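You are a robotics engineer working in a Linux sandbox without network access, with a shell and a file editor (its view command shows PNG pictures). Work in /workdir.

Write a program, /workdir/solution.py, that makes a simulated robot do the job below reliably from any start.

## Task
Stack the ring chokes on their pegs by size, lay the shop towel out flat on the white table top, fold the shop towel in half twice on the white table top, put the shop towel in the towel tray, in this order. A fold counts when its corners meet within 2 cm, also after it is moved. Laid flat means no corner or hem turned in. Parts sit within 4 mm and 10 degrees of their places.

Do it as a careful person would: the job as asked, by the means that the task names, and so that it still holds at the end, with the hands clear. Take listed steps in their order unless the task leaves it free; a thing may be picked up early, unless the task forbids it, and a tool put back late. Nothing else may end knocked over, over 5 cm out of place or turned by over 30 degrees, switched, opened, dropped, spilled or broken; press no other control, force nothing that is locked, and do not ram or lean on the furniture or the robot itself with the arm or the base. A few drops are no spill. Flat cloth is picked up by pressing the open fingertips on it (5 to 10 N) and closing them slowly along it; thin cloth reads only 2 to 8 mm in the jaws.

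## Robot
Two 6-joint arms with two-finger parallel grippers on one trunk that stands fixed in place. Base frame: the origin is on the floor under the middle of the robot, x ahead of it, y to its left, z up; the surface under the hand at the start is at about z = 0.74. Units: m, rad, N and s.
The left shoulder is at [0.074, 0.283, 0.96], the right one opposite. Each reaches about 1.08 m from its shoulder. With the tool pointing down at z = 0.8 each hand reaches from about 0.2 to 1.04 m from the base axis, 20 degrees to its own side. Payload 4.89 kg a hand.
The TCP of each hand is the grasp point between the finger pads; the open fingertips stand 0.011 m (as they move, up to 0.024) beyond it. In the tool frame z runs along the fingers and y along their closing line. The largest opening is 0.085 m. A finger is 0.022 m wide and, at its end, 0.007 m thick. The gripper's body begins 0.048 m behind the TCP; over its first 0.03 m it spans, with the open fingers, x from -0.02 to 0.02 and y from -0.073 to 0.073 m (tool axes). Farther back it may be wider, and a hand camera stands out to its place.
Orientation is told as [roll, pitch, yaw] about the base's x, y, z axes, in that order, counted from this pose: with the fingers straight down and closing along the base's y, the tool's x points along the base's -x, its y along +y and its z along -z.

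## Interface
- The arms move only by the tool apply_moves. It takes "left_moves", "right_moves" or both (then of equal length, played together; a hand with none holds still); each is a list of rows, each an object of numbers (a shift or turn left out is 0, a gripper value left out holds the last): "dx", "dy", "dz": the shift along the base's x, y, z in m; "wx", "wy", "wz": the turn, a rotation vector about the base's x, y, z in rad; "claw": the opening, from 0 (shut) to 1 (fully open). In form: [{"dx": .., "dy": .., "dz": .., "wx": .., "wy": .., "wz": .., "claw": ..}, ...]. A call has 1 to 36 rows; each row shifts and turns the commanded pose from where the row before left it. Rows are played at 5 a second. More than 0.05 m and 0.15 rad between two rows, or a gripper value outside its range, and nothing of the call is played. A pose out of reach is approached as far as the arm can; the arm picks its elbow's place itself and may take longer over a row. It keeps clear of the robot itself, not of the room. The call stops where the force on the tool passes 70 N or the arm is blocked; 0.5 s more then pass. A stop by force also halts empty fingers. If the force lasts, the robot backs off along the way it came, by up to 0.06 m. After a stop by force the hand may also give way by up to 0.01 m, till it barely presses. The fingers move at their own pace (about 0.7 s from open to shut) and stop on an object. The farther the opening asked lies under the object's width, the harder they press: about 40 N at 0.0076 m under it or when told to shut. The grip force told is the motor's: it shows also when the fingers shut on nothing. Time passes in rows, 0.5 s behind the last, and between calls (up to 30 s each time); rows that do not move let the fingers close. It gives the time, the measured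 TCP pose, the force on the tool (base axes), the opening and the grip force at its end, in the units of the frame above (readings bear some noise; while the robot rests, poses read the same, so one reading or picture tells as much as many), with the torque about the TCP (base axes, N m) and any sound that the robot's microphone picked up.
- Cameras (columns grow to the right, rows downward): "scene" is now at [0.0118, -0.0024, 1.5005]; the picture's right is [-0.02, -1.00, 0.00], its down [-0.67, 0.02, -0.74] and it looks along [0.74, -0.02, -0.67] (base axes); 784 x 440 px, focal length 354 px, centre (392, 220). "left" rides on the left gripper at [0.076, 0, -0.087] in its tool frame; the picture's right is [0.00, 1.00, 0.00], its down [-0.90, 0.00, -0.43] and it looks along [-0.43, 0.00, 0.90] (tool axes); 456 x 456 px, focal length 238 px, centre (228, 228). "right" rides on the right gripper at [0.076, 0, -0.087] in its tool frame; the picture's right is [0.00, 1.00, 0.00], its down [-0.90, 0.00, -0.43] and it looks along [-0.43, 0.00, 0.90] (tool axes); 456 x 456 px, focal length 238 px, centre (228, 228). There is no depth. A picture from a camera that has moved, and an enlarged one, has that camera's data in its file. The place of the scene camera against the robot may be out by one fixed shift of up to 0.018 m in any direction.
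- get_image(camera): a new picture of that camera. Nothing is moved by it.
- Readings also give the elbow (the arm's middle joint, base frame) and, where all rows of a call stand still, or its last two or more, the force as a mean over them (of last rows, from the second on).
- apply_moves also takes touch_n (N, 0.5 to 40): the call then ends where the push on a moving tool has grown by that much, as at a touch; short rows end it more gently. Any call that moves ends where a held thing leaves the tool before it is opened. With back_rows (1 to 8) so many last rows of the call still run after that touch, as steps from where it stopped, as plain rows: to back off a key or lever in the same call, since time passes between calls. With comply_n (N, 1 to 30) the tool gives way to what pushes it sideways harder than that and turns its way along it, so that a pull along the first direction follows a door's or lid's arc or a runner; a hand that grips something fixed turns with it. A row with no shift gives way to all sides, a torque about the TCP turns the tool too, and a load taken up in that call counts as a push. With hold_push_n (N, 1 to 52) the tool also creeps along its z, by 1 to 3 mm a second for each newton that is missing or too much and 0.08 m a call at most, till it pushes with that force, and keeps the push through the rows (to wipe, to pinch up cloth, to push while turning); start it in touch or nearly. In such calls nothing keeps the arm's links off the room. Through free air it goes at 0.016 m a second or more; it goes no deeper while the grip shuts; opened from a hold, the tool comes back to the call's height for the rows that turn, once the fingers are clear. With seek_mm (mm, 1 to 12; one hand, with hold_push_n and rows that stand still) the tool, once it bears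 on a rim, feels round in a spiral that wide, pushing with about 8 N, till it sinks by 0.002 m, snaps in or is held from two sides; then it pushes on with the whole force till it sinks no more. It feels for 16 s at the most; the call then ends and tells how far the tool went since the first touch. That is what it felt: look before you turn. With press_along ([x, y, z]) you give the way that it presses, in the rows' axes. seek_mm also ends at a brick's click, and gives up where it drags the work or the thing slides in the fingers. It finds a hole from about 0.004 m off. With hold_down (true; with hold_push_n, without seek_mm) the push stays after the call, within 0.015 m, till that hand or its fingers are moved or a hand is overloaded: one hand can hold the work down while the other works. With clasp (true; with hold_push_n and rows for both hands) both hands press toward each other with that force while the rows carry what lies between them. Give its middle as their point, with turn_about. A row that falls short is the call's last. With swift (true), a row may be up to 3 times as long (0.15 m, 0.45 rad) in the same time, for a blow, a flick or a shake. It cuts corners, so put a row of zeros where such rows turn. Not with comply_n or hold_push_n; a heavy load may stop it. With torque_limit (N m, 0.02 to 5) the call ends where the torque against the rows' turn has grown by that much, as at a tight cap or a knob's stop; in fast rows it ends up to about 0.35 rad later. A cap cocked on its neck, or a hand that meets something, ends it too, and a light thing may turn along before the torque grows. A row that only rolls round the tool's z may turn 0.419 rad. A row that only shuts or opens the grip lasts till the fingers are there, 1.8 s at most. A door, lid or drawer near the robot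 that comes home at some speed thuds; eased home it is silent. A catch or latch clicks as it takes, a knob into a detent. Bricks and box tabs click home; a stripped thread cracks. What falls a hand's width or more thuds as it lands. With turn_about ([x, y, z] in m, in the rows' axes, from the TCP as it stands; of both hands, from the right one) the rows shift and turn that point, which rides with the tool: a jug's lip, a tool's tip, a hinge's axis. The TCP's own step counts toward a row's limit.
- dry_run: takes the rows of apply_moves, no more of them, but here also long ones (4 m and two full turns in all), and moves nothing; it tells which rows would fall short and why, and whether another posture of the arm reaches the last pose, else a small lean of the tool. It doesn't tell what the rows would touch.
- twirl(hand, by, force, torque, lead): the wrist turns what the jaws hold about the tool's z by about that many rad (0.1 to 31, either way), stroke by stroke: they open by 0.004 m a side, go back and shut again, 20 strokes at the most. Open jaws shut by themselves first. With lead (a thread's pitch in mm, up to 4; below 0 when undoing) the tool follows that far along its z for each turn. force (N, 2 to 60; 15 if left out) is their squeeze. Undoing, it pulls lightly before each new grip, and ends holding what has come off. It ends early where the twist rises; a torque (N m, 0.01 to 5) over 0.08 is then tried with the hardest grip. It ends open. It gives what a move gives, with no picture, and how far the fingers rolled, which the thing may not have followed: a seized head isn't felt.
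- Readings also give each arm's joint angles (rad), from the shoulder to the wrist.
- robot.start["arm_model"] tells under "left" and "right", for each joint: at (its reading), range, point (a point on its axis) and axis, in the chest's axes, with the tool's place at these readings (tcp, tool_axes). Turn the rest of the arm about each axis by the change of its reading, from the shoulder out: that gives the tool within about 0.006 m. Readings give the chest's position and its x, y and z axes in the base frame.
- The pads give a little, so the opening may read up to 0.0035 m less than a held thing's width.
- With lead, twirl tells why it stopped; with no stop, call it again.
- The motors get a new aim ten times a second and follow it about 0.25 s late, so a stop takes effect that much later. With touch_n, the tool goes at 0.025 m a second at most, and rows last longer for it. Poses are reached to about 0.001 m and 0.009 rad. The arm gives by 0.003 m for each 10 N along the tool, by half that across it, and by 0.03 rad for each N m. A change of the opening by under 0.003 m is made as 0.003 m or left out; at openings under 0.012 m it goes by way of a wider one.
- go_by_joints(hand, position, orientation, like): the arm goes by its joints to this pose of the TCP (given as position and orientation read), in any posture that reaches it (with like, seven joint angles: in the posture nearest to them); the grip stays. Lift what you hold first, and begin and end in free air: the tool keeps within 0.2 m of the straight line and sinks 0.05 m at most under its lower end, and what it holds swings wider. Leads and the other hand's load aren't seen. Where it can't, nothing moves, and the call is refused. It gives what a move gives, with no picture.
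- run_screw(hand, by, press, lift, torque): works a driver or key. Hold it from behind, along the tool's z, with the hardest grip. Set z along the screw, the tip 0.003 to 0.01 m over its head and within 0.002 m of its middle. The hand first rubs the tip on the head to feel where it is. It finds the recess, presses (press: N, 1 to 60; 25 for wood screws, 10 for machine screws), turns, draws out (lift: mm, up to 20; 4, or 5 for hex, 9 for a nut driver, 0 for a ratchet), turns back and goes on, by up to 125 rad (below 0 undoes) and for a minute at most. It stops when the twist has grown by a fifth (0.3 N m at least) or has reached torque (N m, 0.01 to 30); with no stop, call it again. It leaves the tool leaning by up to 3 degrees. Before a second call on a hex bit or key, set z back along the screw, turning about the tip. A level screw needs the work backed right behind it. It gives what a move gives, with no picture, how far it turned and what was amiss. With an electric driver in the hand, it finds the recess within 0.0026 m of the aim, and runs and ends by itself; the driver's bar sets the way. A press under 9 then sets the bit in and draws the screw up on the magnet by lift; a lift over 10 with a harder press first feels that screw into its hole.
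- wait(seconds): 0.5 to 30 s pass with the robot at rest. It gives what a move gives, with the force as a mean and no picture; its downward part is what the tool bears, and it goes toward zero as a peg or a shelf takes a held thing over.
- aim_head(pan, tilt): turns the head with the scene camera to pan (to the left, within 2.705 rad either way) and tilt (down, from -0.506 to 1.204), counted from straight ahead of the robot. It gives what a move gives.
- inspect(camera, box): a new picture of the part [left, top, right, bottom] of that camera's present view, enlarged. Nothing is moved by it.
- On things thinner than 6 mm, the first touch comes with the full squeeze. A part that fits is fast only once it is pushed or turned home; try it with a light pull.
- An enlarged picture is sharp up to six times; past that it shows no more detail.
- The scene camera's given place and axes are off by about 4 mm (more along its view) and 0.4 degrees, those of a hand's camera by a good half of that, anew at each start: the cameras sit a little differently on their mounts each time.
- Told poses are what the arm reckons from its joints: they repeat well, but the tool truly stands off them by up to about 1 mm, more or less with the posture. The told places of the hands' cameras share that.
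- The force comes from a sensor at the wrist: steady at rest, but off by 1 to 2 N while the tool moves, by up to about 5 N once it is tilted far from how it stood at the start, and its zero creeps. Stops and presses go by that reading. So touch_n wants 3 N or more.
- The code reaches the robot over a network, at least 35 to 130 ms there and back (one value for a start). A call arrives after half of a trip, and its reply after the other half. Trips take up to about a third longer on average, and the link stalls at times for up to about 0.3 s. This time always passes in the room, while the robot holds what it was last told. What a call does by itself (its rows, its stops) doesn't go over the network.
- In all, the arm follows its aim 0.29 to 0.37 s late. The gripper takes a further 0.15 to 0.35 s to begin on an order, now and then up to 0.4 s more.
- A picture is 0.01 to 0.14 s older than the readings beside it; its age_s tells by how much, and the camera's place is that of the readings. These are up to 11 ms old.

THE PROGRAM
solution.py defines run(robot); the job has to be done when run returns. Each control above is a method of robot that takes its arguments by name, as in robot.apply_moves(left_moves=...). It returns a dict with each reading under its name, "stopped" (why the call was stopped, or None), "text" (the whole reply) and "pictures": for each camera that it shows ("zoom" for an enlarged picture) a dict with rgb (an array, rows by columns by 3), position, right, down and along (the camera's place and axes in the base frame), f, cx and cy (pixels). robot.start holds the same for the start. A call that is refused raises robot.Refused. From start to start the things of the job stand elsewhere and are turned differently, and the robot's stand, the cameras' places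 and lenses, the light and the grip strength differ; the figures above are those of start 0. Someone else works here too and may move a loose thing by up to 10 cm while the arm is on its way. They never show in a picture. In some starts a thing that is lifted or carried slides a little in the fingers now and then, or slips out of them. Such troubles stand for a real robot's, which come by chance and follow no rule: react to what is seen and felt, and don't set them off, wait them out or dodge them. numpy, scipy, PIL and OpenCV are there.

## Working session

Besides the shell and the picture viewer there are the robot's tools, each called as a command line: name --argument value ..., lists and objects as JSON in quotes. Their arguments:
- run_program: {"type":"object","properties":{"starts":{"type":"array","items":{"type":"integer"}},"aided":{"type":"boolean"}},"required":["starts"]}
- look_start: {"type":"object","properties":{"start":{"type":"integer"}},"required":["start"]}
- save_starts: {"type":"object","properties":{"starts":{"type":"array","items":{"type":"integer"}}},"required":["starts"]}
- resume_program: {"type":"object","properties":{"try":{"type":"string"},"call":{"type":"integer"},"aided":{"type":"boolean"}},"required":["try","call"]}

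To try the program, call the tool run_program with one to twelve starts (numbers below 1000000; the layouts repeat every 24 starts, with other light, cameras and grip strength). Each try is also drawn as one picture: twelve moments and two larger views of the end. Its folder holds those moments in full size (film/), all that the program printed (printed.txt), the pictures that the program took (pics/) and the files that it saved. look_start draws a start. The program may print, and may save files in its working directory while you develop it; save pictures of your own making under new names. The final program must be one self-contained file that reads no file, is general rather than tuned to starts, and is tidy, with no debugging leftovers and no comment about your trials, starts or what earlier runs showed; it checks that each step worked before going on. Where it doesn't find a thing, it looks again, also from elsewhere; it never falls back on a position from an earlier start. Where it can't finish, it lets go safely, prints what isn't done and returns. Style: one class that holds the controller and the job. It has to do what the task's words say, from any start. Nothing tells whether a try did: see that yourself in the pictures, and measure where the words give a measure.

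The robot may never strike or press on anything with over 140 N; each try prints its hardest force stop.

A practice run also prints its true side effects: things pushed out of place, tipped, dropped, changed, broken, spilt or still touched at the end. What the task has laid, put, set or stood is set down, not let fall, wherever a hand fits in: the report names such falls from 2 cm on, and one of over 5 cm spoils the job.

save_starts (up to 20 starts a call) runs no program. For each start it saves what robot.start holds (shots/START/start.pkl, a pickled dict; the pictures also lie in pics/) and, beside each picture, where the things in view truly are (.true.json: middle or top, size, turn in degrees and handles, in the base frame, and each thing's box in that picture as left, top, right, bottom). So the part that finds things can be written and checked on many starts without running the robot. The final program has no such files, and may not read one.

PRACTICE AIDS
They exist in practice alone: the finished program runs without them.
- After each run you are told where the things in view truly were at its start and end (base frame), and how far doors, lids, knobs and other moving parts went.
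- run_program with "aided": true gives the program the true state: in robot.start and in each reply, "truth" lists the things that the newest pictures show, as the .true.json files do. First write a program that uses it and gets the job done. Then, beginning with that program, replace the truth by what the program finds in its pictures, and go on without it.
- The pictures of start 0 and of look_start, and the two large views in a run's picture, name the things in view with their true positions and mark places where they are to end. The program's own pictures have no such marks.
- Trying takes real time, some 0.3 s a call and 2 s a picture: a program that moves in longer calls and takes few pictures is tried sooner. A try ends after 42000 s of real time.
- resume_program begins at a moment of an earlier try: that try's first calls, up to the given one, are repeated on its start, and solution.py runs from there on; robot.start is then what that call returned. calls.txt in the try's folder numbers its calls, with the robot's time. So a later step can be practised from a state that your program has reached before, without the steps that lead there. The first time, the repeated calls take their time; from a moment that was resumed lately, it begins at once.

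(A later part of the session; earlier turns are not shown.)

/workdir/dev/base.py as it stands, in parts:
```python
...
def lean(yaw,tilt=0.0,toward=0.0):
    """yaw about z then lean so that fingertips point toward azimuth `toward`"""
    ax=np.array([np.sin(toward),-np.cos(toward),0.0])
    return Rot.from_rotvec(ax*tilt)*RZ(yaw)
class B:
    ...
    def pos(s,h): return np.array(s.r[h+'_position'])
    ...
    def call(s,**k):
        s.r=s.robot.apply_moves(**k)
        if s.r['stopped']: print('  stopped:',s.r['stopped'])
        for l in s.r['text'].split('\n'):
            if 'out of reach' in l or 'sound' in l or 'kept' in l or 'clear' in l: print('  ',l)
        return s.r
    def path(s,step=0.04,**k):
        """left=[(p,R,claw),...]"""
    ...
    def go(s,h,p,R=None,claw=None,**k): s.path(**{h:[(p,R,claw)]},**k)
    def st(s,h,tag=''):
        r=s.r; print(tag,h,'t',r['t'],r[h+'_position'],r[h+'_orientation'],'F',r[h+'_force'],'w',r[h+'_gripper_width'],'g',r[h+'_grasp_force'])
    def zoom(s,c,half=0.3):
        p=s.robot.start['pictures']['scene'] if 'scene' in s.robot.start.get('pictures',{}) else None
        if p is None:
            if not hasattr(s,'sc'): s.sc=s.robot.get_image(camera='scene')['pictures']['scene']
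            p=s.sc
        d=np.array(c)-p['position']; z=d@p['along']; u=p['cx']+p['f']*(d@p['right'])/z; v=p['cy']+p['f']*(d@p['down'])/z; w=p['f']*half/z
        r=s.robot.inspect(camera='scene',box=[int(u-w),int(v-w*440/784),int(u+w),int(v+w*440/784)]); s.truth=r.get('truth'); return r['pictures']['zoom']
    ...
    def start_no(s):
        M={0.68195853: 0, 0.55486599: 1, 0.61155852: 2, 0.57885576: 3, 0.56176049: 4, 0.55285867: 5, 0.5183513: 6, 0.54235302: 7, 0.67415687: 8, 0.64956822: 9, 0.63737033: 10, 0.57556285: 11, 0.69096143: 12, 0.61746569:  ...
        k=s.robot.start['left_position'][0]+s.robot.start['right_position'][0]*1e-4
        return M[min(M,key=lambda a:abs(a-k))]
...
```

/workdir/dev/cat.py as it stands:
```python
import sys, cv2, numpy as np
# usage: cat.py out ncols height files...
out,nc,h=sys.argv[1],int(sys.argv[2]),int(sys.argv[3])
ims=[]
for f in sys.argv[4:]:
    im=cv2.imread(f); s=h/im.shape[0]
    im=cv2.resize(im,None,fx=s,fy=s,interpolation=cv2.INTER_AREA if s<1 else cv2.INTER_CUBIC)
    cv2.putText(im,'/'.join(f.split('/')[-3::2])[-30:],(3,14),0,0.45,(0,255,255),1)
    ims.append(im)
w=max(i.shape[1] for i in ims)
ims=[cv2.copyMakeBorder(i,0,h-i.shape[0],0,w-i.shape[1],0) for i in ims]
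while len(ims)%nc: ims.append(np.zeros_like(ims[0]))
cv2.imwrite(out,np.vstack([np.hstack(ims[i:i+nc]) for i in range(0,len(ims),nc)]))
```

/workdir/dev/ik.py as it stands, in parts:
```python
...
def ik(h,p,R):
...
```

run_program --starts '[12,6,3,8,10,16]' --aided true

```text
start 12: the program ran to its end; ended at 92 s after 39 calls; force stops 0; side effects: none; picture: runs/006_start12/film.png
truly, at the start (base frame, m): large ring choke middle [0.652, 0.371, 0.749], turned -78.0 degrees; large ring choke middle [0.735, 0.246, 0.749], turned -69.0 degrees; large ring choke middle [0.784, 0.124, 0.749], turned 151.0 degrees; medium ring choke middle [0.642, 0.234, 0.748], turned -81.0 degrees; medium ring choke middle [0.753, 0.04, 0.748], turned -172.0 degrees; medium ring choke middle [0.816, 0.343, 0.748], turned -74.0 degrees; small ring choke middle [0.653, 0.167, 0.746], turned 36.0 degrees; small ring choke middle [0.737, 0.381, 0.746], turned -95.0 degrees; small ring choke middle [0.82, 0.229, 0.746], turned -113.0 degrees; shop towel middle [0.825, -0.192, 0.746], its own corners [[0.622, -0.159, 0.741], [0.731, -0.37, 0.741], [1.031, -0.237, 0.741], [0.935, -0.04, 0.741]], 46% lying open; white table top top [0.89, -0.13, 0.74], turned -90.0 degrees; towel tray top [0.795, -0.535, 0.744], turned -90.0 degrees
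truly, at the end (base frame, m): large ring choke middle [0.652, 0.371, 0.749], turned -78.0 degrees; large ring choke middle [0.735, 0.246, 0.749], turned -69.0 degrees; large ring choke middle [0.784, 0.124, 0.749], turned 151.0 degrees; medium ring choke middle [0.642, 0.234, 0.748], turned -81.0 degrees; medium ring choke middle [0.742, 0.052, 0.748], turned -179.0 degrees; medium ring choke middle [0.816, 0.343, 0.748], turned -74.0 degrees; small ring choke middle [0.653, 0.167, 0.746], turned 36.0 degrees; small ring choke middle [0.737, 0.381, 0.746], turned -95.0 degrees; small ring choke middle [0.82, 0.229, 0.746], turned -113.0 degrees; shop towel middle [0.83, 0.009, 0.751], its own corners [[0.612, 0.114, 0.742], [0.747, 0.019, 0.741], [0.988, -0.207, 0.741], [0.869, 0.126, 0.741]], 47% lying open; white table top top [0.89, -0.13, 0.74], turned -90.0 degrees; towel tray top [0.795, -0.535, 0.744], turned -90.0 degrees

start 6: the program ran to its end; ended at 97 s after 38 calls; force stops 0; side effects: none; picture: runs/006_start6/film.png
truly, at the start (base frame, m): large ring choke middle [0.653, 0.364, 0.749], turned 96.0 degrees; large ring choke middle [0.754, 0.308, 0.749], turned 64.0 degrees; large ring choke middle [0.9, 0.084, 0.749], turned -156.0 degrees; medium ring choke middle [0.655, 0.26, 0.748], turned -96.0 degrees; medium ring choke middle [0.749, 0.108, 0.748], turned -80.0 degrees; medium ring choke middle [0.883, 0.42, 0.748], turned 32.0 degrees; small ring choke middle [0.685, 0.093, 0.746], turned -154.0 degrees; small ring choke middle [0.724, 0.41, 0.746], turned 85.0 degrees; small ring choke middle [0.803, 0.183, 0.746], turned -65.0 degrees; shop towel middle [0.85, -0.111, 0.746], its own corners [[0.681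, 0.006, 0.741], [0.689, -0.232, 0.741], [1.016, -0.24, 0.741], [1.014, -0.023, 0.741]], 45% lying open; white table top top [0.89, -0.13, 0.74], turned -90.0 degrees; towel tray top [0.795, -0.535, 0.744], turned -90.0 degrees
truly, at the end (base frame, m): large ring choke middle [0.653, 0.364, 0.749], turned 96.0 degrees; large ring choke middle [0.754, 0.308, 0.749], turned 64.0 degrees; large ring choke middle [0.902, 0.09, 0.749], turned -155.0 degrees; medium ring choke middle [0.655, 0.26, 0.748], turned -96.0 degrees; medium ring choke middle [0.749, 0.108, 0.748], turned -80.0 degrees; medium ring choke middle [0.883, 0.42, 0.748], turned 32.0 degrees; small ring choke middle [0.685, 0.093, 0.746], turned -154.0 degrees; small ring choke middle [0.724, 0.41, 0.746], turned 85.0 degrees; small ring choke middle [0.803, 0.183, 0.746], turned -65.0 degrees; shop towel middle [0.786, -0.105, 0.743], its own corners [[0.613, 0.126, 0.75], [0.619, -0.33, 0.741], [0.971, -0.321, 0.741], [0.883, 0.069, 0.741]], 94% lying open; white table top top [0.89, -0.13, 0.74], turned -90.0 degrees; towel tray top [0.795, -0.535, 0.744], turned -90.0 degrees; towel tray middle [0.795, -0.535, 0.757], turned -90.0 degrees

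start 3: the program ran to its end; ended at 79 s after 38 calls; force stops 0; side effects: none; picture: runs/006_start3/film.png
truly, at the start (base frame, m): large ring choke middle [0.65, 0.452, 0.749], turned 166.0 degrees; large ring choke middle [0.82, 0.327, 0.749], turned -83.0 degrees; large ring choke middle [0.739, 0.07, 0.749], turned -51.0 degrees; medium ring choke middle [0.647, 0.37, 0.748], turned -44.0 degrees; medium ring choke middle [0.746, 0.186, 0.748], turned -67.0 degrees; medium ring choke middle [0.829, 0.411, 0.748], turned 34.0 degrees; small ring choke middle [0.651, 0.132, 0.746], turned -77.0 degrees; small ring choke middle [0.737, 0.292, 0.746], turned -118.0 degrees; small ring choke middle [0.814, 0.231, 0.746], turned -66.0 degrees; shop towel middle [0.901, -0.111, 0.746], its own corners [[0.751, 0.03, 0.741], [0.721, -0.201, 0.741], [1.046, -0.26, 0.741], [1.077, -0.047, 0.741]], 45% lying open; white table top top [0.89, -0.13, 0.74], turned -90.0 degrees; towel tray top [0.795, -0.535, 0.744], turned -90.0 degrees
truly, at the end (base frame, m): large ring choke middle [0.65, 0.452, 0.749], turned 166.0 degrees; large ring choke middle [0.82, 0.327, 0.749], turned -83.0 degrees; large ring choke middle [0.738, 0.071, 0.749], turned -51.0 degrees; medium ring choke middle [0.647, 0.37, 0.748], turned -44.0 degrees; medium ring choke middle [0.746, 0.186, 0.748], turned -67.0 degrees; medium ring choke middle [0.829, 0.411, 0.748], turned 34.0 degrees; small ring choke middle [0.651, 0.132, 0.746], turned -77.0 degrees; small ring choke middle [0.737, 0.292, 0.746], turned -118.0 degrees; small ring choke middle [0.814, 0.231, 0.746], turned -66.0 degrees; shop towel middle [0.842, -0.009, 0.748], its own corners [[0.599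, 0.115, 0.747], [0.728, -0.072, 0.741], [1.04, -0.203, 0.741], [0.89, 0.077, 0.741]], 55% lying open; white table top top [0.89, -0.13, 0.74], turned -90.0 degrees; towel tray top [0.795, -0.535, 0.744], turned -90.0 degrees

start 8: the program ran to its end; ended at 84 s after 38 calls; force stops 0; side effects: none; picture: runs/006_start8/film.png
truly, at the start (base frame, m): large ring choke middle [0.728, 0.455, 0.749], turned 13.0 degrees; large ring choke middle [0.705, 0.231, 0.749], turned -48.0 degrees; large ring choke middle [0.743, 0.03, 0.749], turned -52.0 degrees; medium ring choke middle [0.622, 0.201, 0.748], turned 9.0 degrees; medium ring choke middle [0.825, 0.13, 0.748], turned -72.0 degrees; medium ring choke middle [0.832, 0.31, 0.748], turned -9.0 degrees; small ring choke middle [0.711, 0.111, 0.746], turned 103.0 degrees; small ring choke middle [0.681, 0.367, 0.746], turned -5.0 degrees; small ring choke middle [0.828, 0.239, 0.746], turned 20.0 degrees; shop towel middle [0.877, -0.164, 0.746], its own corners [[0.681, -0.103, 0.741], [0.758, -0.327, 0.741], [1.074, -0.239, 0.742], [1.007, -0.031, 0.741]], 45% lying open; white table top top [0.89, -0.13, 0.74], turned -90.0 degrees; towel tray top [0.795, -0.535, 0.744], turned -90.0 degrees
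truly, at the end (base frame, m): large ring choke middle [0.728, 0.455, 0.749], turned 13.0 degrees; large ring choke middle [0.705, 0.231, 0.749], turned -48.0 degrees; large ring choke middle [0.743, 0.03, 0.749], turned -52.0 degrees; medium ring choke middle [0.622, 0.201, 0.748], turned 9.0 degrees; medium ring choke middle [0.825, 0.13, 0.748], turned -72.0 degrees; medium ring choke middle [0.832, 0.31, 0.748], turned -9.0 degrees; small ring choke middle [0.711, 0.111, 0.746], turned 103.0 degrees; small ring choke middle [0.681, 0.367, 0.746], turned -5.0 degrees; small ring choke middle [0.828, 0.239, 0.746], turned 20.0 degrees; shop towel middle [0.871, -0.164, 0.746], its own corners [[0.671, -0.105, 0.741], [0.747, -0.336, 0.741], [1.072, -0.235, 0.741], [1.017, -0.06, 0.741]], 48% lying open; white table top top [0.89, -0.13, 0.74], turned -90.0 degrees; towel tray middle [0.795, -0.535, 0.757], turned -90.0 degrees

start 10: the program ran to its end; ended at 79 s after 38 calls; force stops 0; side effects: none; picture: runs/006_start10/film.png
truly, at the start (base frame, m): large ring choke middle [0.66, 0.399, 0.749], turned -126.0 degrees; large ring choke middle [0.749, 0.258, 0.749], turned -91.0 degrees; large ring choke middle [0.738, 0.074, 0.749], turned 100.0 degrees; medium ring choke middle [0.764, 0.344, 0.748], turned -13.0 degrees; medium ring choke middle [0.779, 0.183, 0.748], turned -97.0 degrees; medium ring choke middle [0.845, 0.331, 0.748], turned 155.0 degrees; small ring choke middle [0.632, 0.116, 0.746], turned -96.0 degrees; small ring choke middle [0.772, 0.425, 0.746], turned 54.0 degrees; small ring choke middle [0.704, 0.184, 0.746], turned -69.0 degrees; shop towel middle [0.874, -0.149, 0.746], its own corners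 [[0.696, -0.048, 0.741], [0.717, -0.272, 0.741], [1.051, -0.263, 0.741], [1.031, -0.048, 0.741]], 45% lying open; white table top top [0.89, -0.13, 0.74], turned -90.0 degrees; towel tray top [0.795, -0.535, 0.744], turned -90.0 degrees; towel tray middle [0.795, -0.535, 0.757], turned -90.0 degrees
truly, at the end (base frame, m): large ring choke middle [0.66, 0.399, 0.749], turned -126.0 degrees; large ring choke middle [0.749, 0.258, 0.749], turned -91.0 degrees; large ring choke middle [0.738, 0.074, 0.749], turned 100.0 degrees; medium ring choke middle [0.764, 0.344, 0.748], turned -13.0 degrees; medium ring choke middle [0.779, 0.183, 0.748], turned -97.0 degrees; medium ring choke middle [0.845, 0.331, 0.748], turned 155.0 degrees; small ring choke middle [0.597, 0.116, 0.746], turned -96.0 degrees; small ring choke middle [0.772, 0.425, 0.746], turned 54.0 degrees; small ring choke middle [0.704, 0.184, 0.746], turned -69.0 degrees; shop towel middle [0.871, -0.148, 0.746], its own corners [[0.69, -0.048, 0.741], [0.716, -0.282, 0.741], [1.051, -0.263, 0.741], [1.036, -0.073, 0.741]], 47% lying open; white table top top [0.89, -0.13, 0.74], turned -90.0 degrees; towel tray middle [0.795, -0.535, 0.757], turned -90.0 degrees

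start 16: the program ran to its end; ended at 109 s after 38 calls; force stops 0; side effects: none; picture: runs/006_start16/film.png
truly, at the start (base frame, m): large ring choke middle [0.657, 0.394, 0.749], turned -148.0 degrees; large ring choke middle [0.743, 0.261, 0.749], turned 16.0 degrees; large ring choke middle [0.814, 0.03, 0.749], turned -120.0 degrees; medium ring choke middle [0.642, 0.278, 0.748], turned -96.0 degrees; medium ring choke middle [0.729, 0.13, 0.748], turned -109.0 degrees; medium ring choke middle [0.832, 0.35, 0.748], turned -53.0 degrees; small ring choke middle [0.692, 0.041, 0.746], turned 82.0 degrees; small ring choke middle [0.738, 0.367, 0.746], turned 13.0 degrees; small ring choke middle [0.806, 0.173, 0.746], turned -33.0 degrees; shop towel middle [0.844, -0.107, 0.746], its own corners [[0.65, -0.038, 0.741], [0.718, -0.265, 0.741], [1.038, -0.185, 0.741], [0.98, 0.021, 0.741]], 45% lying open; white table top top [0.89, -0.13, 0.74], turned -90.0 degrees; towel tray top [0.795, -0.535, 0.744], turned -90.0 degrees
truly, at the end (base frame, m): large ring choke middle [0.657, 0.394, 0.749], turned -148.0 degrees; large ring choke middle [0.743, 0.261, 0.749], turned 16.0 degrees; large ring choke middle [0.814, 0.033, 0.749], turned -123.0 degrees; medium ring choke middle [0.642, 0.278, 0.748], turned -96.0 degrees; medium ring choke middle [0.729, 0.13, 0.748], turned -109.0 degrees; medium ring choke middle [0.832, 0.35, 0.748], turned -53.0 degrees; small ring choke middle [0.692, 0.041, 0.746], turned 82.0 degrees; small ring choke middle [0.738, 0.367, 0.746], turned 13.0 degrees; small ring choke middle [0.806, 0.173, 0.746], turned -33.0 degrees; shop towel middle [0.72, -0.23, 0.749], its own corners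 [[0.753, -0.121, 0.749], [0.657, -0.307, 0.742], [0.651, -0.314, 0.765], [0.817, -0.307, 0.77]], 30% lying open; white table top top [0.89, -0.13, 0.74], turned -90.0 degrees; towel tray top [0.796, -0.541, 0.744], turned -89.0 degrees; towel tray middle [0.796, -0.541, 0.757], turned -89.0 degrees
```

```bash
cd /workdir; ls runs/006_start12; for R in runs/006*; do echo $R; grep -v "^down" $R/log.txt | sed -e "s/'centre': [^]]*], //" -e 's/\] \[[^]]*\] F/] F/' | grep -v "^ left\|^ right"; done
```

```text
calls.txt
film
film.png
log.txt
pics
printed.txt
solution.py
runs/006_start10
 {'top_z': 0.765, 'own_corners': [[0.696, -0.048, 0.741], [0.717, -0.272, 0.741], [1.051, -0.263, 0.741], [1.031, -0.048, 0.741]], 'lies_open': 0.45}
shut left t 10.3 [0.7194, -0.0364, 0.7663] F [0.7, 1.1, 7.3] w 0.0 g 28.1
shut right t 10.3 [0.7209, -0.2603, 0.7653] F [0.7, 0.1, 7.6] w 0.0 g 28.1
hang {'top_z': 0.76, 'own_corners': [[0.7, -0.047, 0.741], [0.721, -0.282, 0.741], [1.051, -0.263, 0.741], [1.031, -0.048, 0.741]], 'lies_open': 0.46}
laid {'top_z': 0.76, 'own_corners': [[0.7, -0.047, 0.741], [0.721, -0.282, 0.741], [1.051, -0.263, 0.741], [1.031, -0.048, 0.741]], 'lies_open': 0.46}
shut left t 35.2 [0.7062, -0.0599, 0.7662] F [-0.7, -0.4, 7.9] w 0.0 g 28.2
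shut right t 35.2 [0.7251, -0.2702, 0.7652] F [0.7, 1.1, 5.9] w 0.0 g 28.0
hang {'top_z': 0.76, 'own_corners': [[0.69, -0.048, 0.741], [0.716, -0.282, 0.741], [1.051, -0.263, 0.741], [1.036, -0.073, 0.741]], 'lies_open': 0.47}
laid {'top_z': 0.76, 'own_corners': [[0.69, -0.048, 0.741], [0.716, -0.282, 0.741], [1.051, -0.263, 0.741], [1.036, -0.073, 0.741]], 'lies_open': 0.47}
   left hand out of reach, approached as far as the arm can: row 13 (row 13: joint 3 at its end (1 is at the shoulder); short by 0.009 m and 0.017 rad)
shut left t 58.9 [0.9283, 0.0341, 0.871] F [0.6, 0.0, 1.0] w 0.0 g 28.1
shut right t 58.9 [0.9299, -0.337, 0.8676] F [0.3, 0.3, 0.4] w 0.0 g 28.0
   left hand out of reach, approached as far as the arm can: row 1 (row 1: joint 3 at its end (1 is at the shoulder); short by 0.018 m and 0.087 rad)
   left hand out of reach, approached as far as the arm can: row 1 (row 1: joint 3 at its end (1 is at the shoulder); short by 0.03 m and 0.0 rad)
fold1 {'top_z': 0.76, 'own_corners': [[0.69, -0.048, 0.741], [0.716, -0.282, 0.741], [1.051, -0.263, 0.741], [1.036, -0.073, 0.741]], 'lies_open': 0.47}
   right hand out of reach, approached as far as the arm can: row 6 (row 6: joint 3 at its end (1 is at the shoulder); short by 0.021 m and 0.087 rad)
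shut right t 71.0 [0.9416, -0.1709, 0.8413] F [-0.3, 0.0, 0.3] w 0.0 g 27.6
   right hand out of reach, approached as far as the arm can: row 2 (row 2: joint 3 at its end (1 is at the shoulder); short by 0.022 m and 0.122 rad)
   right hand out of reach, approached as far as the arm can: row 8 (row 8: joint 3 at its end (1 is at the shoulder); short by 0.007 m and 0.07 rad)
   left hand out of reach, approached as far as the arm can: row 1 (row 1: joint 3 at its end (1 is at the shoulder); short by 0.029 m and 0.0 rad)
   right hand out of reach, approached as far as the arm can: row 1 (row 1: joint 3 at its end (1 is at the shoulder); short by 0.04 m and 0.0 rad)
fold2 {'top_z': 0.76, 'own_corners': [[0.69, -0.048, 0.741], [0.716, -0.282, 0.741], [1.051, -0.263, 0.741], [1.036, -0.073, 0.741]], 'lies_open': 0.47}
real 273.6930961608887
runs/006_start12
 {'top_z': 0.764, 'own_corners': [[0.622, -0.159, 0.741], [0.731, -0.37, 0.741], [1.031, -0.237, 0.741], [0.935, -0.04, 0.741]], 'lies_open': 0.46}
shut left t 9.6 [0.6408, -0.1392, 0.7671] F [0.8, 0.9, 7.6] w 0.002 g 43.7
shut right t 9.6 [0.7302, -0.3575, 0.7656] F [1.1, -0.4, 6.8] w 0.0 g 35.5
hang {'top_z': 1.073, 'own_corners': [[0.948, 0.103, 1.045], [0.788, 0.038, 0.741], [0.97, -0.25, 0.741], [0.974, 0.113, 0.749]], 'lies_open': 0.35}
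laid {'top_z': 0.788, 'own_corners': [[0.647, 0.095, 0.741], [0.767, 0.023, 0.741], [0.98, -0.229, 0.741], [0.892, 0.079, 0.741]], 'lies_open': 0.44}
shut left t 39.8 [0.6427, 0.0831, 0.7688] F [3.5, -1.8, 6.2] w 0.006 g 11.4
shut right t 39.8 [0.7787, 0.0283, 0.7812] F [-0.8, -0.1, 6.9] w 0.0 g 35.7
  stopped: stopped in row 3 (right hand): the held thing left the tool; the commanded pose is now the measured one
hang {'top_z': 0.804, 'own_corners': [[0.668, 0.104, 0.79], [0.766, 0.022, 0.741], [0.98, -0.228, 0.741], [0.891, 0.078, 0.741]], 'lies_open': 0.43}
laid {'top_z': 0.78, 'own_corners': [[0.622, 0.117, 0.744], [0.763, 0.02, 0.741], [0.988, -0.213, 0.741], [0.87, 0.126, 0.741]], 'lies_open': 0.47}
   right hand out of reach, approached as far as the arm can: row 15 (row 15: joint 3 at its end (1 is at the shoulder); short by 0.021 m and 0.017 rad)
shut left t 64.3 [0.8447, 0.1324, 0.8599] F [0.0, -0.2, 0.1] w 0.0 g 32.3
shut right t 64.3 [0.952, -0.2414, 0.8632] F [-0.4, -0.2, 0.6] w 0.0 g 35.3
fold1 {'top_z': 0.781, 'own_corners': [[0.612, 0.114, 0.742], [0.747, 0.019, 0.741], [0.988, -0.207, 0.741], [0.869, 0.126, 0.741]], 'lies_open': 0.47}
   right hand out of reach, approached as far as the arm can: row 20 (row 20: joint 3 at its end (1 is at the shoulder); short by 0.005 m and 0.0 rad)
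shut right t 85.9 [0.7992, 0.1121, 0.8588] F [-0.2, 0.3, 0.6] w 0.0 g 34.7
   right hand out of reach, approached as far as the arm can: row 2 (row 2: joint 3 at its end (1 is at the shoulder); short by 0.02 m and 0.052 rad)
   right hand out of reach, approached as far as the arm can: row 3 (row 3: joint 3 at its end (1 is at the shoulder); short by 0.024 m and 0.087 rad)
   right hand out of reach, approached as far as the arm can: row 3 (row 3: joint 3 at its end (1 is at the shoulder); short by 0.01 m and 0.0 rad)
   right hand out of reach, approached as far as the arm can: row 1 (row 1: joint 3 at its end (1 is at the shoulder); short by 0.02 m and 0.0 rad)
fold2 {'top_z': 0.781, 'own_corners': [[0.612, 0.114, 0.742], [0.747, 0.019, 0.741], [0.988, -0.207, 0.741], [0.869, 0.126, 0.741]], 'lies_open': 0.47}
real 489.29562735557556
runs/006_start16
 {'top_z': 0.764, 'own_corners': [[0.65, -0.038, 0.741], [0.718, -0.265, 0.741], [1.038, -0.185, 0.741], [0.98, 0.021, 0.741]], 'lies_open': 0.45}
shut left t 10.0 [0.672, -0.0213, 0.7662] F [0.1, 1.2, 7.6] w 0.0072 g 37.9
shut right t 10.0 [0.7257, -0.251, 0.7655] F [1.5, -0.5, 7.2] w 0.0025 g 40.9
hang {'top_z': 1.077, 'own_corners': [[0.938, 0.079, 1.045], [0.934, -0.327, 1.072], [0.923, -0.316, 0.762], [0.934, 0.081, 0.748]], 'lies_open': 0.12}
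laid {'top_z': 0.77, 'own_corners': [[0.609, 0.085, 0.741], [0.631, -0.322, 0.741], [0.931, -0.302, 0.741], [0.944, 0.106, 0.747]], 'lies_open': 0.87}
shut left t 39.5 [0.6204, 0.0732, 0.7667] F [1.1, 0.5, 7.0] w 0.0029 g 18.9
shut right t 39.5 [0.6404, -0.3086, 0.767] F [0.7, -0.9, 6.4] w 0.0025 g 14.5
hang {'top_z': 1.087, 'own_corners': [[0.94, 0.1, 1.065], [0.931, -0.313, 1.023], [0.954, -0.344, 0.793], [0.97, 0.077, 0.765]], 'lies_open': 0.17}
laid {'top_z': 0.762, 'own_corners': [[0.605, 0.115, 0.753], [0.656, -0.308, 0.743], [0.898, -0.351, 0.741], [0.929, 0.078, 0.746]], 'lies_open': 0.92}
shut left t 70.2 [0.9181, 0.0657, 0.7671] F [-0.9, 0.7, 6.8] w 0.0 g 1.4
shut right t 70.2 [0.8899, -0.3375, 0.7652] F [-1.4, -0.5, 7.1] w 0.0021 g 40.7
fold1 {'top_z': 0.773, 'own_corners': [[0.612, 0.115, 0.748], [0.656, -0.308, 0.741], [0.661, -0.327, 0.763], [0.923, 0.005, 0.752]], 'lies_open': 0.68}
shut right t 96.8 [0.841, 0.0189, 0.7827] F [0.4, -1.2, 7.2] w 0.0025 g 11.9
fold2 {'top_z': 0.775, 'own_corners': [[0.753, -0.121, 0.749], [0.657, -0.307, 0.742], [0.651, -0.314, 0.765], [0.817, -0.307, 0.77]], 'lies_open': 0.3}
real 736.4643797874451
runs/006_start3
 {'top_z': 0.764, 'own_corners': [[0.751, 0.03, 0.741], [0.721, -0.201, 0.741], [1.046, -0.26, 0.741], [1.077, -0.047, 0.741]], 'lies_open': 0.45}
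shut left t 13.6 [0.7785, 0.0366, 0.7665] F [0.3, -0.8, 7.5] w 0.0072 g 3.9
shut right t 13.6 [0.7309, -0.191, 0.7659] F [0.4, -0.6, 5.7] w 0.0 g 26.3
  stopped: stopped in row 3 (right hand): the held thing left the tool; the commanded pose is now the measured one
hang {'top_z': 0.8, 'own_corners': [[0.768, 0.054, 0.765], [0.72, -0.209, 0.741], [1.046, -0.26, 0.741], [1.073, -0.079, 0.741]], 'lies_open': 0.47}
laid {'top_z': 0.774, 'own_corners': [[0.626, 0.109, 0.766], [0.739, -0.065, 0.741], [1.048, -0.215, 0.741], [0.908, 0.042, 0.741]], 'lies_open': 0.53}
shut left t 37.2 [0.6297, 0.093, 0.7655] F [1.4, 0.4, 6.1] w 0.0015 g 31.3
shut right t 37.2 [0.7527, -0.0565, 0.7659] F [0.5, 0.3, 6.4] w 0.0 g 27.9
  stopped: stopped in row 4 (right hand): the held thing left the tool; the commanded pose is now the measured one
hang {'top_z': 0.827, 'own_corners': [[0.661, 0.103, 0.827], [0.734, -0.061, 0.741], [1.039, -0.213, 0.741], [0.9, 0.046, 0.741]], 'lies_open': 0.51}
laid {'top_z': 0.773, 'own_corners': [[0.599, 0.115, 0.747], [0.728, -0.072, 0.741], [1.04, -0.203, 0.741], [0.89, 0.077, 0.741]], 'lies_open': 0.55}
   right hand out of reach, approached as far as the arm can: row 15 (row 15: joint 3 at its end (1 is at the shoulder); short by 0.035 m and 0.052 rad)
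shut left t 61.0 [0.8478, 0.1042, 0.8651] F [0.9, 1.1, -0.1] w 0.0 g 26.8
shut right t 61.0 [0.955, -0.2623, 0.8674] F [-1.0, -0.2, -0.3] w 0.0 g 27.9
   right hand out of reach, approached as far as the arm can: row 4 (row 4: joint 3 at its end (1 is at the shoulder); short by 0.024 m and 0.122 rad)
   right hand out of reach, approached as far as the arm can: row 1 (row 1: joint 3 at its end (1 is at the shoulder); short by 0.03 m and 0.0 rad)
fold1 {'top_z': 0.773, 'own_corners': [[0.599, 0.115, 0.747], [0.728, -0.072, 0.741], [1.04, -0.203, 0.741], [0.89, 0.077, 0.741]], 'lies_open': 0.55}
   right hand out of reach, approached as far as the arm can: row 7 (row 7: the arm would meet the other arm; short by 0.011 m and 0.017 rad)
shut right t 73.9 [0.8746, 0.012, 0.835] F [3.6, -10.5, 5.4] w 0.0 g 28.3
   right hand out of reach, approached as far as the arm can: row 1 (row 1: the arm would meet the other arm; short by 0.025 m and 0.07 rad)
   right hand out of reach, approached as far as the arm can: row 1 (row 1: joint 3 at its end (1 is at the shoulder); short by 0.007 m and 0.035 rad)
   right hand out of reach, approached as far as the arm can: row 1 (row 1: joint 3 at its end (1 is at the shoulder); short by 0.04 m and 0.0 rad)
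fold2 {'top_z': 0.773, 'own_corners': [[0.599, 0.115, 0.747], [0.728, -0.072, 0.741], [1.04, -0.203, 0.741], [0.89, 0.077, 0.741]], 'lies_open': 0.55}
real 398.66393208503723
runs/006_start6
 {'top_z': 0.763, 'own_corners': [[0.681, 0.006, 0.741], [0.689, -0.232, 0.741], [1.016, -0.24, 0.741], [1.014, -0.023, 0.741]], 'lies_open': 0.45}
shut left t 14.0 [0.706, 0.0165, 0.7661] F [1.1, 1.0, 7.1] w 0.009 g 24.6
shut right t 14.0 [0.6945, -0.2203, 0.7655] F [0.3, -0.9, 7.7] w 0.0027 g 6.4
hang {'top_z': 1.076, 'own_corners': [[0.931, 0.083, 1.057], [0.941, -0.32, 1.05], [0.904, -0.301, 0.751], [0.95, 0.08, 0.746]], 'lies_open': 0.11}
laid {'top_z': 0.775, 'own_corners': [[0.612, 0.101, 0.742], [0.619, -0.329, 0.741], [0.945, -0.319, 0.744], [0.936, 0.067, 0.741]], 'lies_open': 0.89}
shut left t 38.6 [0.6177, 0.0887, 0.7653] F [0.5, 0.2, 7.7] w 0.0023 g 25.1
shut right t 38.6 [0.6241, -0.317, 0.7653] F [1.2, -0.4, 6.6] w 0.0023 g 24.7
hang {'top_z': 1.08, 'own_corners': [[0.932, 0.107, 1.074], [0.939, -0.335, 1.067], [0.925, -0.325, 0.743], [0.912, 0.058, 0.751]], 'lies_open': 0.11}
laid {'top_z': 0.771, 'own_corners': [[0.604, 0.117, 0.75], [0.611, -0.334, 0.741], [0.946, -0.345, 0.741], [0.909, 0.057, 0.741]], 'lies_open': 0.94}
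shut left t 67.9 [0.9055, 0.0433, 0.7682] F [-0.9, 1.1, 7.5] w 0.0062 g 2.5
shut right t 67.9 [0.9434, -0.3323, 0.7653] F [-1.5, -0.2, 7.4] w 0.0 g 5.4
  stopped: stopped in row 4 (right hand): the held thing left the tool; the commanded pose is now the measured one
fold1 {'top_z': 0.775, 'own_corners': [[0.613, 0.126, 0.75], [0.619, -0.33, 0.741], [0.971, -0.321, 0.741], [0.883, 0.069, 0.741]], 'lies_open': 0.94}
   right hand out of reach, approached as far as the arm can: row 20 (row 20: joint 3 at its end (1 is at the shoulder); short by 0.024 m and 0.0 rad)
shut right t 84.3 [0.8205, 0.0787, 0.8593] F [0.3, 0.0, 0.6] w 0.0 g 18.8
fold2 {'top_z': 0.775, 'own_corners': [[0.613, 0.126, 0.75], [0.619, -0.33, 0.741], [0.971, -0.321, 0.741], [0.883, 0.069, 0.741]], 'lies_open': 0.94}
real 511.76590037345886
runs/006_start8
 {'top_z': 0.764, 'own_corners': [[0.681, -0.103, 0.741], [0.758, -0.327, 0.741], [1.074, -0.239, 0.742], [1.007, -0.031, 0.741]], 'lies_open': 0.45}
shut left t 13.5 [0.7033, -0.0872, 0.7665] F [0.3, 1.5, 8.5] w 0.0073 g 3.4
shut right t 13.5 [0.7553, -0.3158, 0.7658] F [-0.4, 0.0, 6.3] w 0.0 g 17.0
  stopped: stopped in row 3 (right hand): the held thing left the tool; the commanded pose is now the measured one
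hang {'top_z': 0.76, 'own_corners': [[0.68, -0.101, 0.741], [0.755, -0.333, 0.741], [1.074, -0.24, 0.742], [1.01, -0.036, 0.741]], 'lies_open': 0.47}
laid {'top_z': 0.76, 'own_corners': [[0.68, -0.101, 0.741], [0.755, -0.333, 0.741], [1.074, -0.24, 0.742], [1.01, -0.036, 0.741]], 'lies_open': 0.47}
shut left t 42.5 [0.6842, -0.1126, 0.7661] F [1.3, 0.4, 7.3] w 0.0 g 11.8
shut right t 42.5 [0.7524, -0.3214, 0.7657] F [0.3, -0.9, 7.4] w 0.0 g 20.4
  stopped: stopped in row 3 (right hand): the held thing left the tool; the commanded pose is now the measured one
hang {'top_z': 0.76, 'own_corners': [[0.671, -0.105, 0.741], [0.747, -0.336, 0.741], [1.072, -0.235, 0.741], [1.017, -0.06, 0.741]], 'lies_open': 0.48}
laid {'top_z': 0.76, 'own_corners': [[0.671, -0.105, 0.741], [0.747, -0.336, 0.741], [1.072, -0.235, 0.741], [1.017, -0.06, 0.741]], 'lies_open': 0.48}
   left hand out of reach, approached as far as the arm can: row 14 (row 14: joint 3 at its end (1 is at the shoulder); short by 0.031 m and 0.052 rad)
   right hand out of reach, approached as far as the arm can: row 14 (row 14: joint 3 at its end (1 is at the shoulder); short by 0.021 m and 0.052 rad)
shut left t 66.7 [0.9287, 0.0324, 0.8708] F [-0.4, -0.4, 0.6] w 0.0 g 19.5
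shut right t 66.7 [0.9599, -0.306, 0.866] F [-0.6, 0.0, 0.2] w 0.0 g 20.6
   left hand out of reach, approached as far as the arm can: row 1 (row 1: joint 3 at its end (1 is at the shoulder); short by 0.019 m and 0.087 rad)
   left hand out of reach, approached as far as the arm can: row 1 (row 1: joint 3 at its end (1 is at the shoulder); short by 0.03 m and 0.0 rad)
   right hand out of reach, approached as far as the arm can: row 1 (row 1: joint 3 at its end (1 is at the shoulder); short by 0.04 m and 0.0 rad)
fold1 {'top_z': 0.76, 'own_corners': [[0.671, -0.105, 0.741], [0.747, -0.336, 0.741], [1.072, -0.235, 0.741], [1.017, -0.06, 0.741]], 'lies_open': 0.48}
   right hand out of reach, approached as far as the arm can: row 7 (row 7: joint 3 at its end (1 is at the shoulder); short by 0.027 m and 0.14 rad)
shut right t 77.4 [0.9361, -0.1397, 0.8257] F [-0.1, 0.1, -0.4] w 0.0 g 19.9
   right hand out of reach, approached as far as the arm can: row 2 (row 2: joint 3 at its end (1 is at the shoulder); short by 0.008 m and 0.052 rad)
   right hand out of reach, approached as far as the arm can: row 1 (row 1: joint 3 at its end (1 is at the shoulder); short by 0.011 m and 0.07 rad)
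   left hand out of reach, approached as far as the arm can: row 1 (row 1: joint 3 at its end (1 is at the shoulder); short by 0.029 m and 0.0 rad)
   right hand out of reach, approached as far as the arm can: row 1 (row 1: joint 3 at its end (1 is at the shoulder); short by 0.04 m and 0.0 rad)
fold2 {'top_z': 0.76, 'own_corners': [[0.671, -0.105, 0.741], [0.747, -0.336, 0.741], [1.072, -0.235, 0.741], [1.017, -0.06, 0.741]], 'lies_open': 0.48}
real 309.85535407066345
```

```bash
cd /workdir; python3 dev/cat.py dev/v.png 3 330 $(ls runs/006_start6/pics/*zoom.png | head -5) $(ls runs/006_start16/pics/*zoom.png)
```

```text
(no output)
```

View /workdir/dev/v.png

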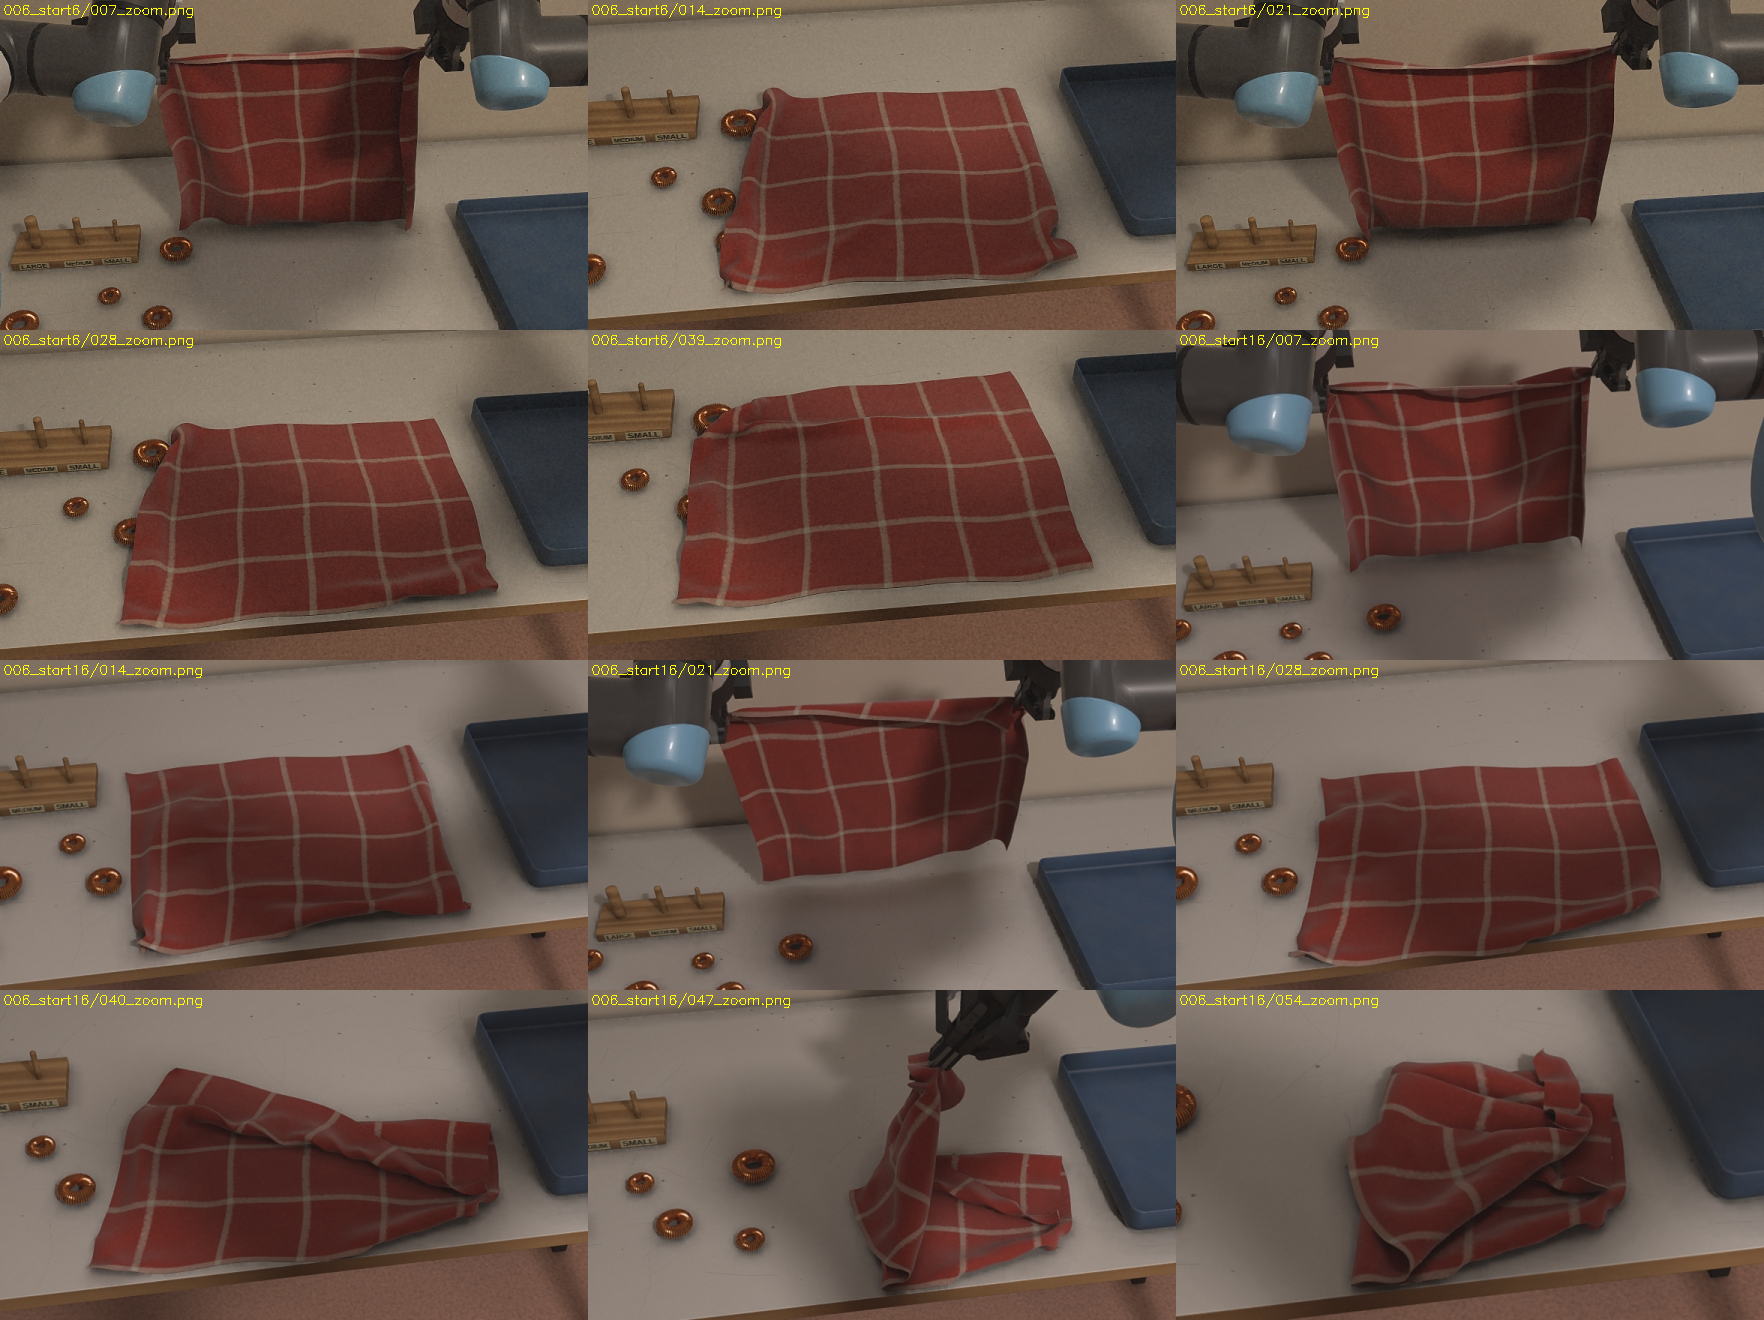

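```bash
cd /workdir
cat > dev/e4.py <<'E'
d=np.radians
def run(robot):
    b=B(robot); n=b.start_no(); dy=0.05 if n in(15,17,23) else 0
    import json; json.dump(b.truth,open('truth.json','w'))
    b.path(left=[([0.5,0.42,1.05],lean(0))],right=[([0.45,-0.55,1.05],lean(0))],step=0.048)
    b.r=robot.aim_head(pan=-0.12,tilt=0.75)
    b.sc=robot.get_image(camera='scene')['pictures']['scene']; robot.start['pictures']['scene']=b.sc
    b.zoom([0.82,-0.12+dy,0.74],0.75); b.zoom([0.80,0.24+dy,0.74],0.36)
    M=np.array([0.923,0.24+dy])
    def view(p,yaw,z=3.0,c=(228,228)):
        b.go('left',p,lean(d(yaw)),step=0.048)
        h=228/z; robot.inspect(camera='left',box=[int(c[0]-h),int(c[1]-h),int(c[0]+h),int(c[1]+h)])
    view([M[0]-0.08,M[1],0.86],0,2,(228,240))
    view([M[0],M[1]+0.03,0.87],90,2,(228,180))
    view([M[0],M[1]-0.03,0.87],-90,2,(228,180))
    T=json.load(open('truth.json'))
    for k in('small','large'):
        c=np.array(min([t for t in T if t['name'].startswith(k)],key=lambda t:t['centre'][0])['centre'])
        view([c[0],c[1],0.84],-90,1.5,(228,200))
        view([c[0],c[1],0.84],90,1.5,(228,200))
        D={'small':.035,'large':.056}[k]
        b.go('left',[c[0],c[1],0.775],None,(D+0.016)/0.085); b.go('left',[c[0],c[1],0.75],touch_n=4,step=0.004); b.st('left','touch')
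        z=b.pos('left')[2]
        b.go('left',[c[0],c[1],z+0.006]); b.call(left_moves=[{'claw':0}]); b.st('left','grip')
        robot.inspect(camera='left',box=[138,180,318,360])
        b.go('left',[c[0],c[1],0.85]); b.st('left','up')
        robot.inspect(camera='left',box=[138,180,318,360])
        b.go('left',[c[0],c[1],z+0.012]); b.st('left','low'); b.go('left',[c[0],c[1],z],touch_n=4,step=0.003); b.st('left','down')
        b.call(left_moves=[{'claw':(D+0.016)/0.085}]); b.go('left',[c[0],c[1],0.85]); b.st('left')
    for i in range(4):
        b.call(left_moves=[{'dx':0.001}]); b.st('left','dx')
    for i in range(3):
        b.call(left_moves=[{}]); b.st('left','0')
E
cat dev/base.py dev/e4.py > solution.py
```

```text
(no output)
```

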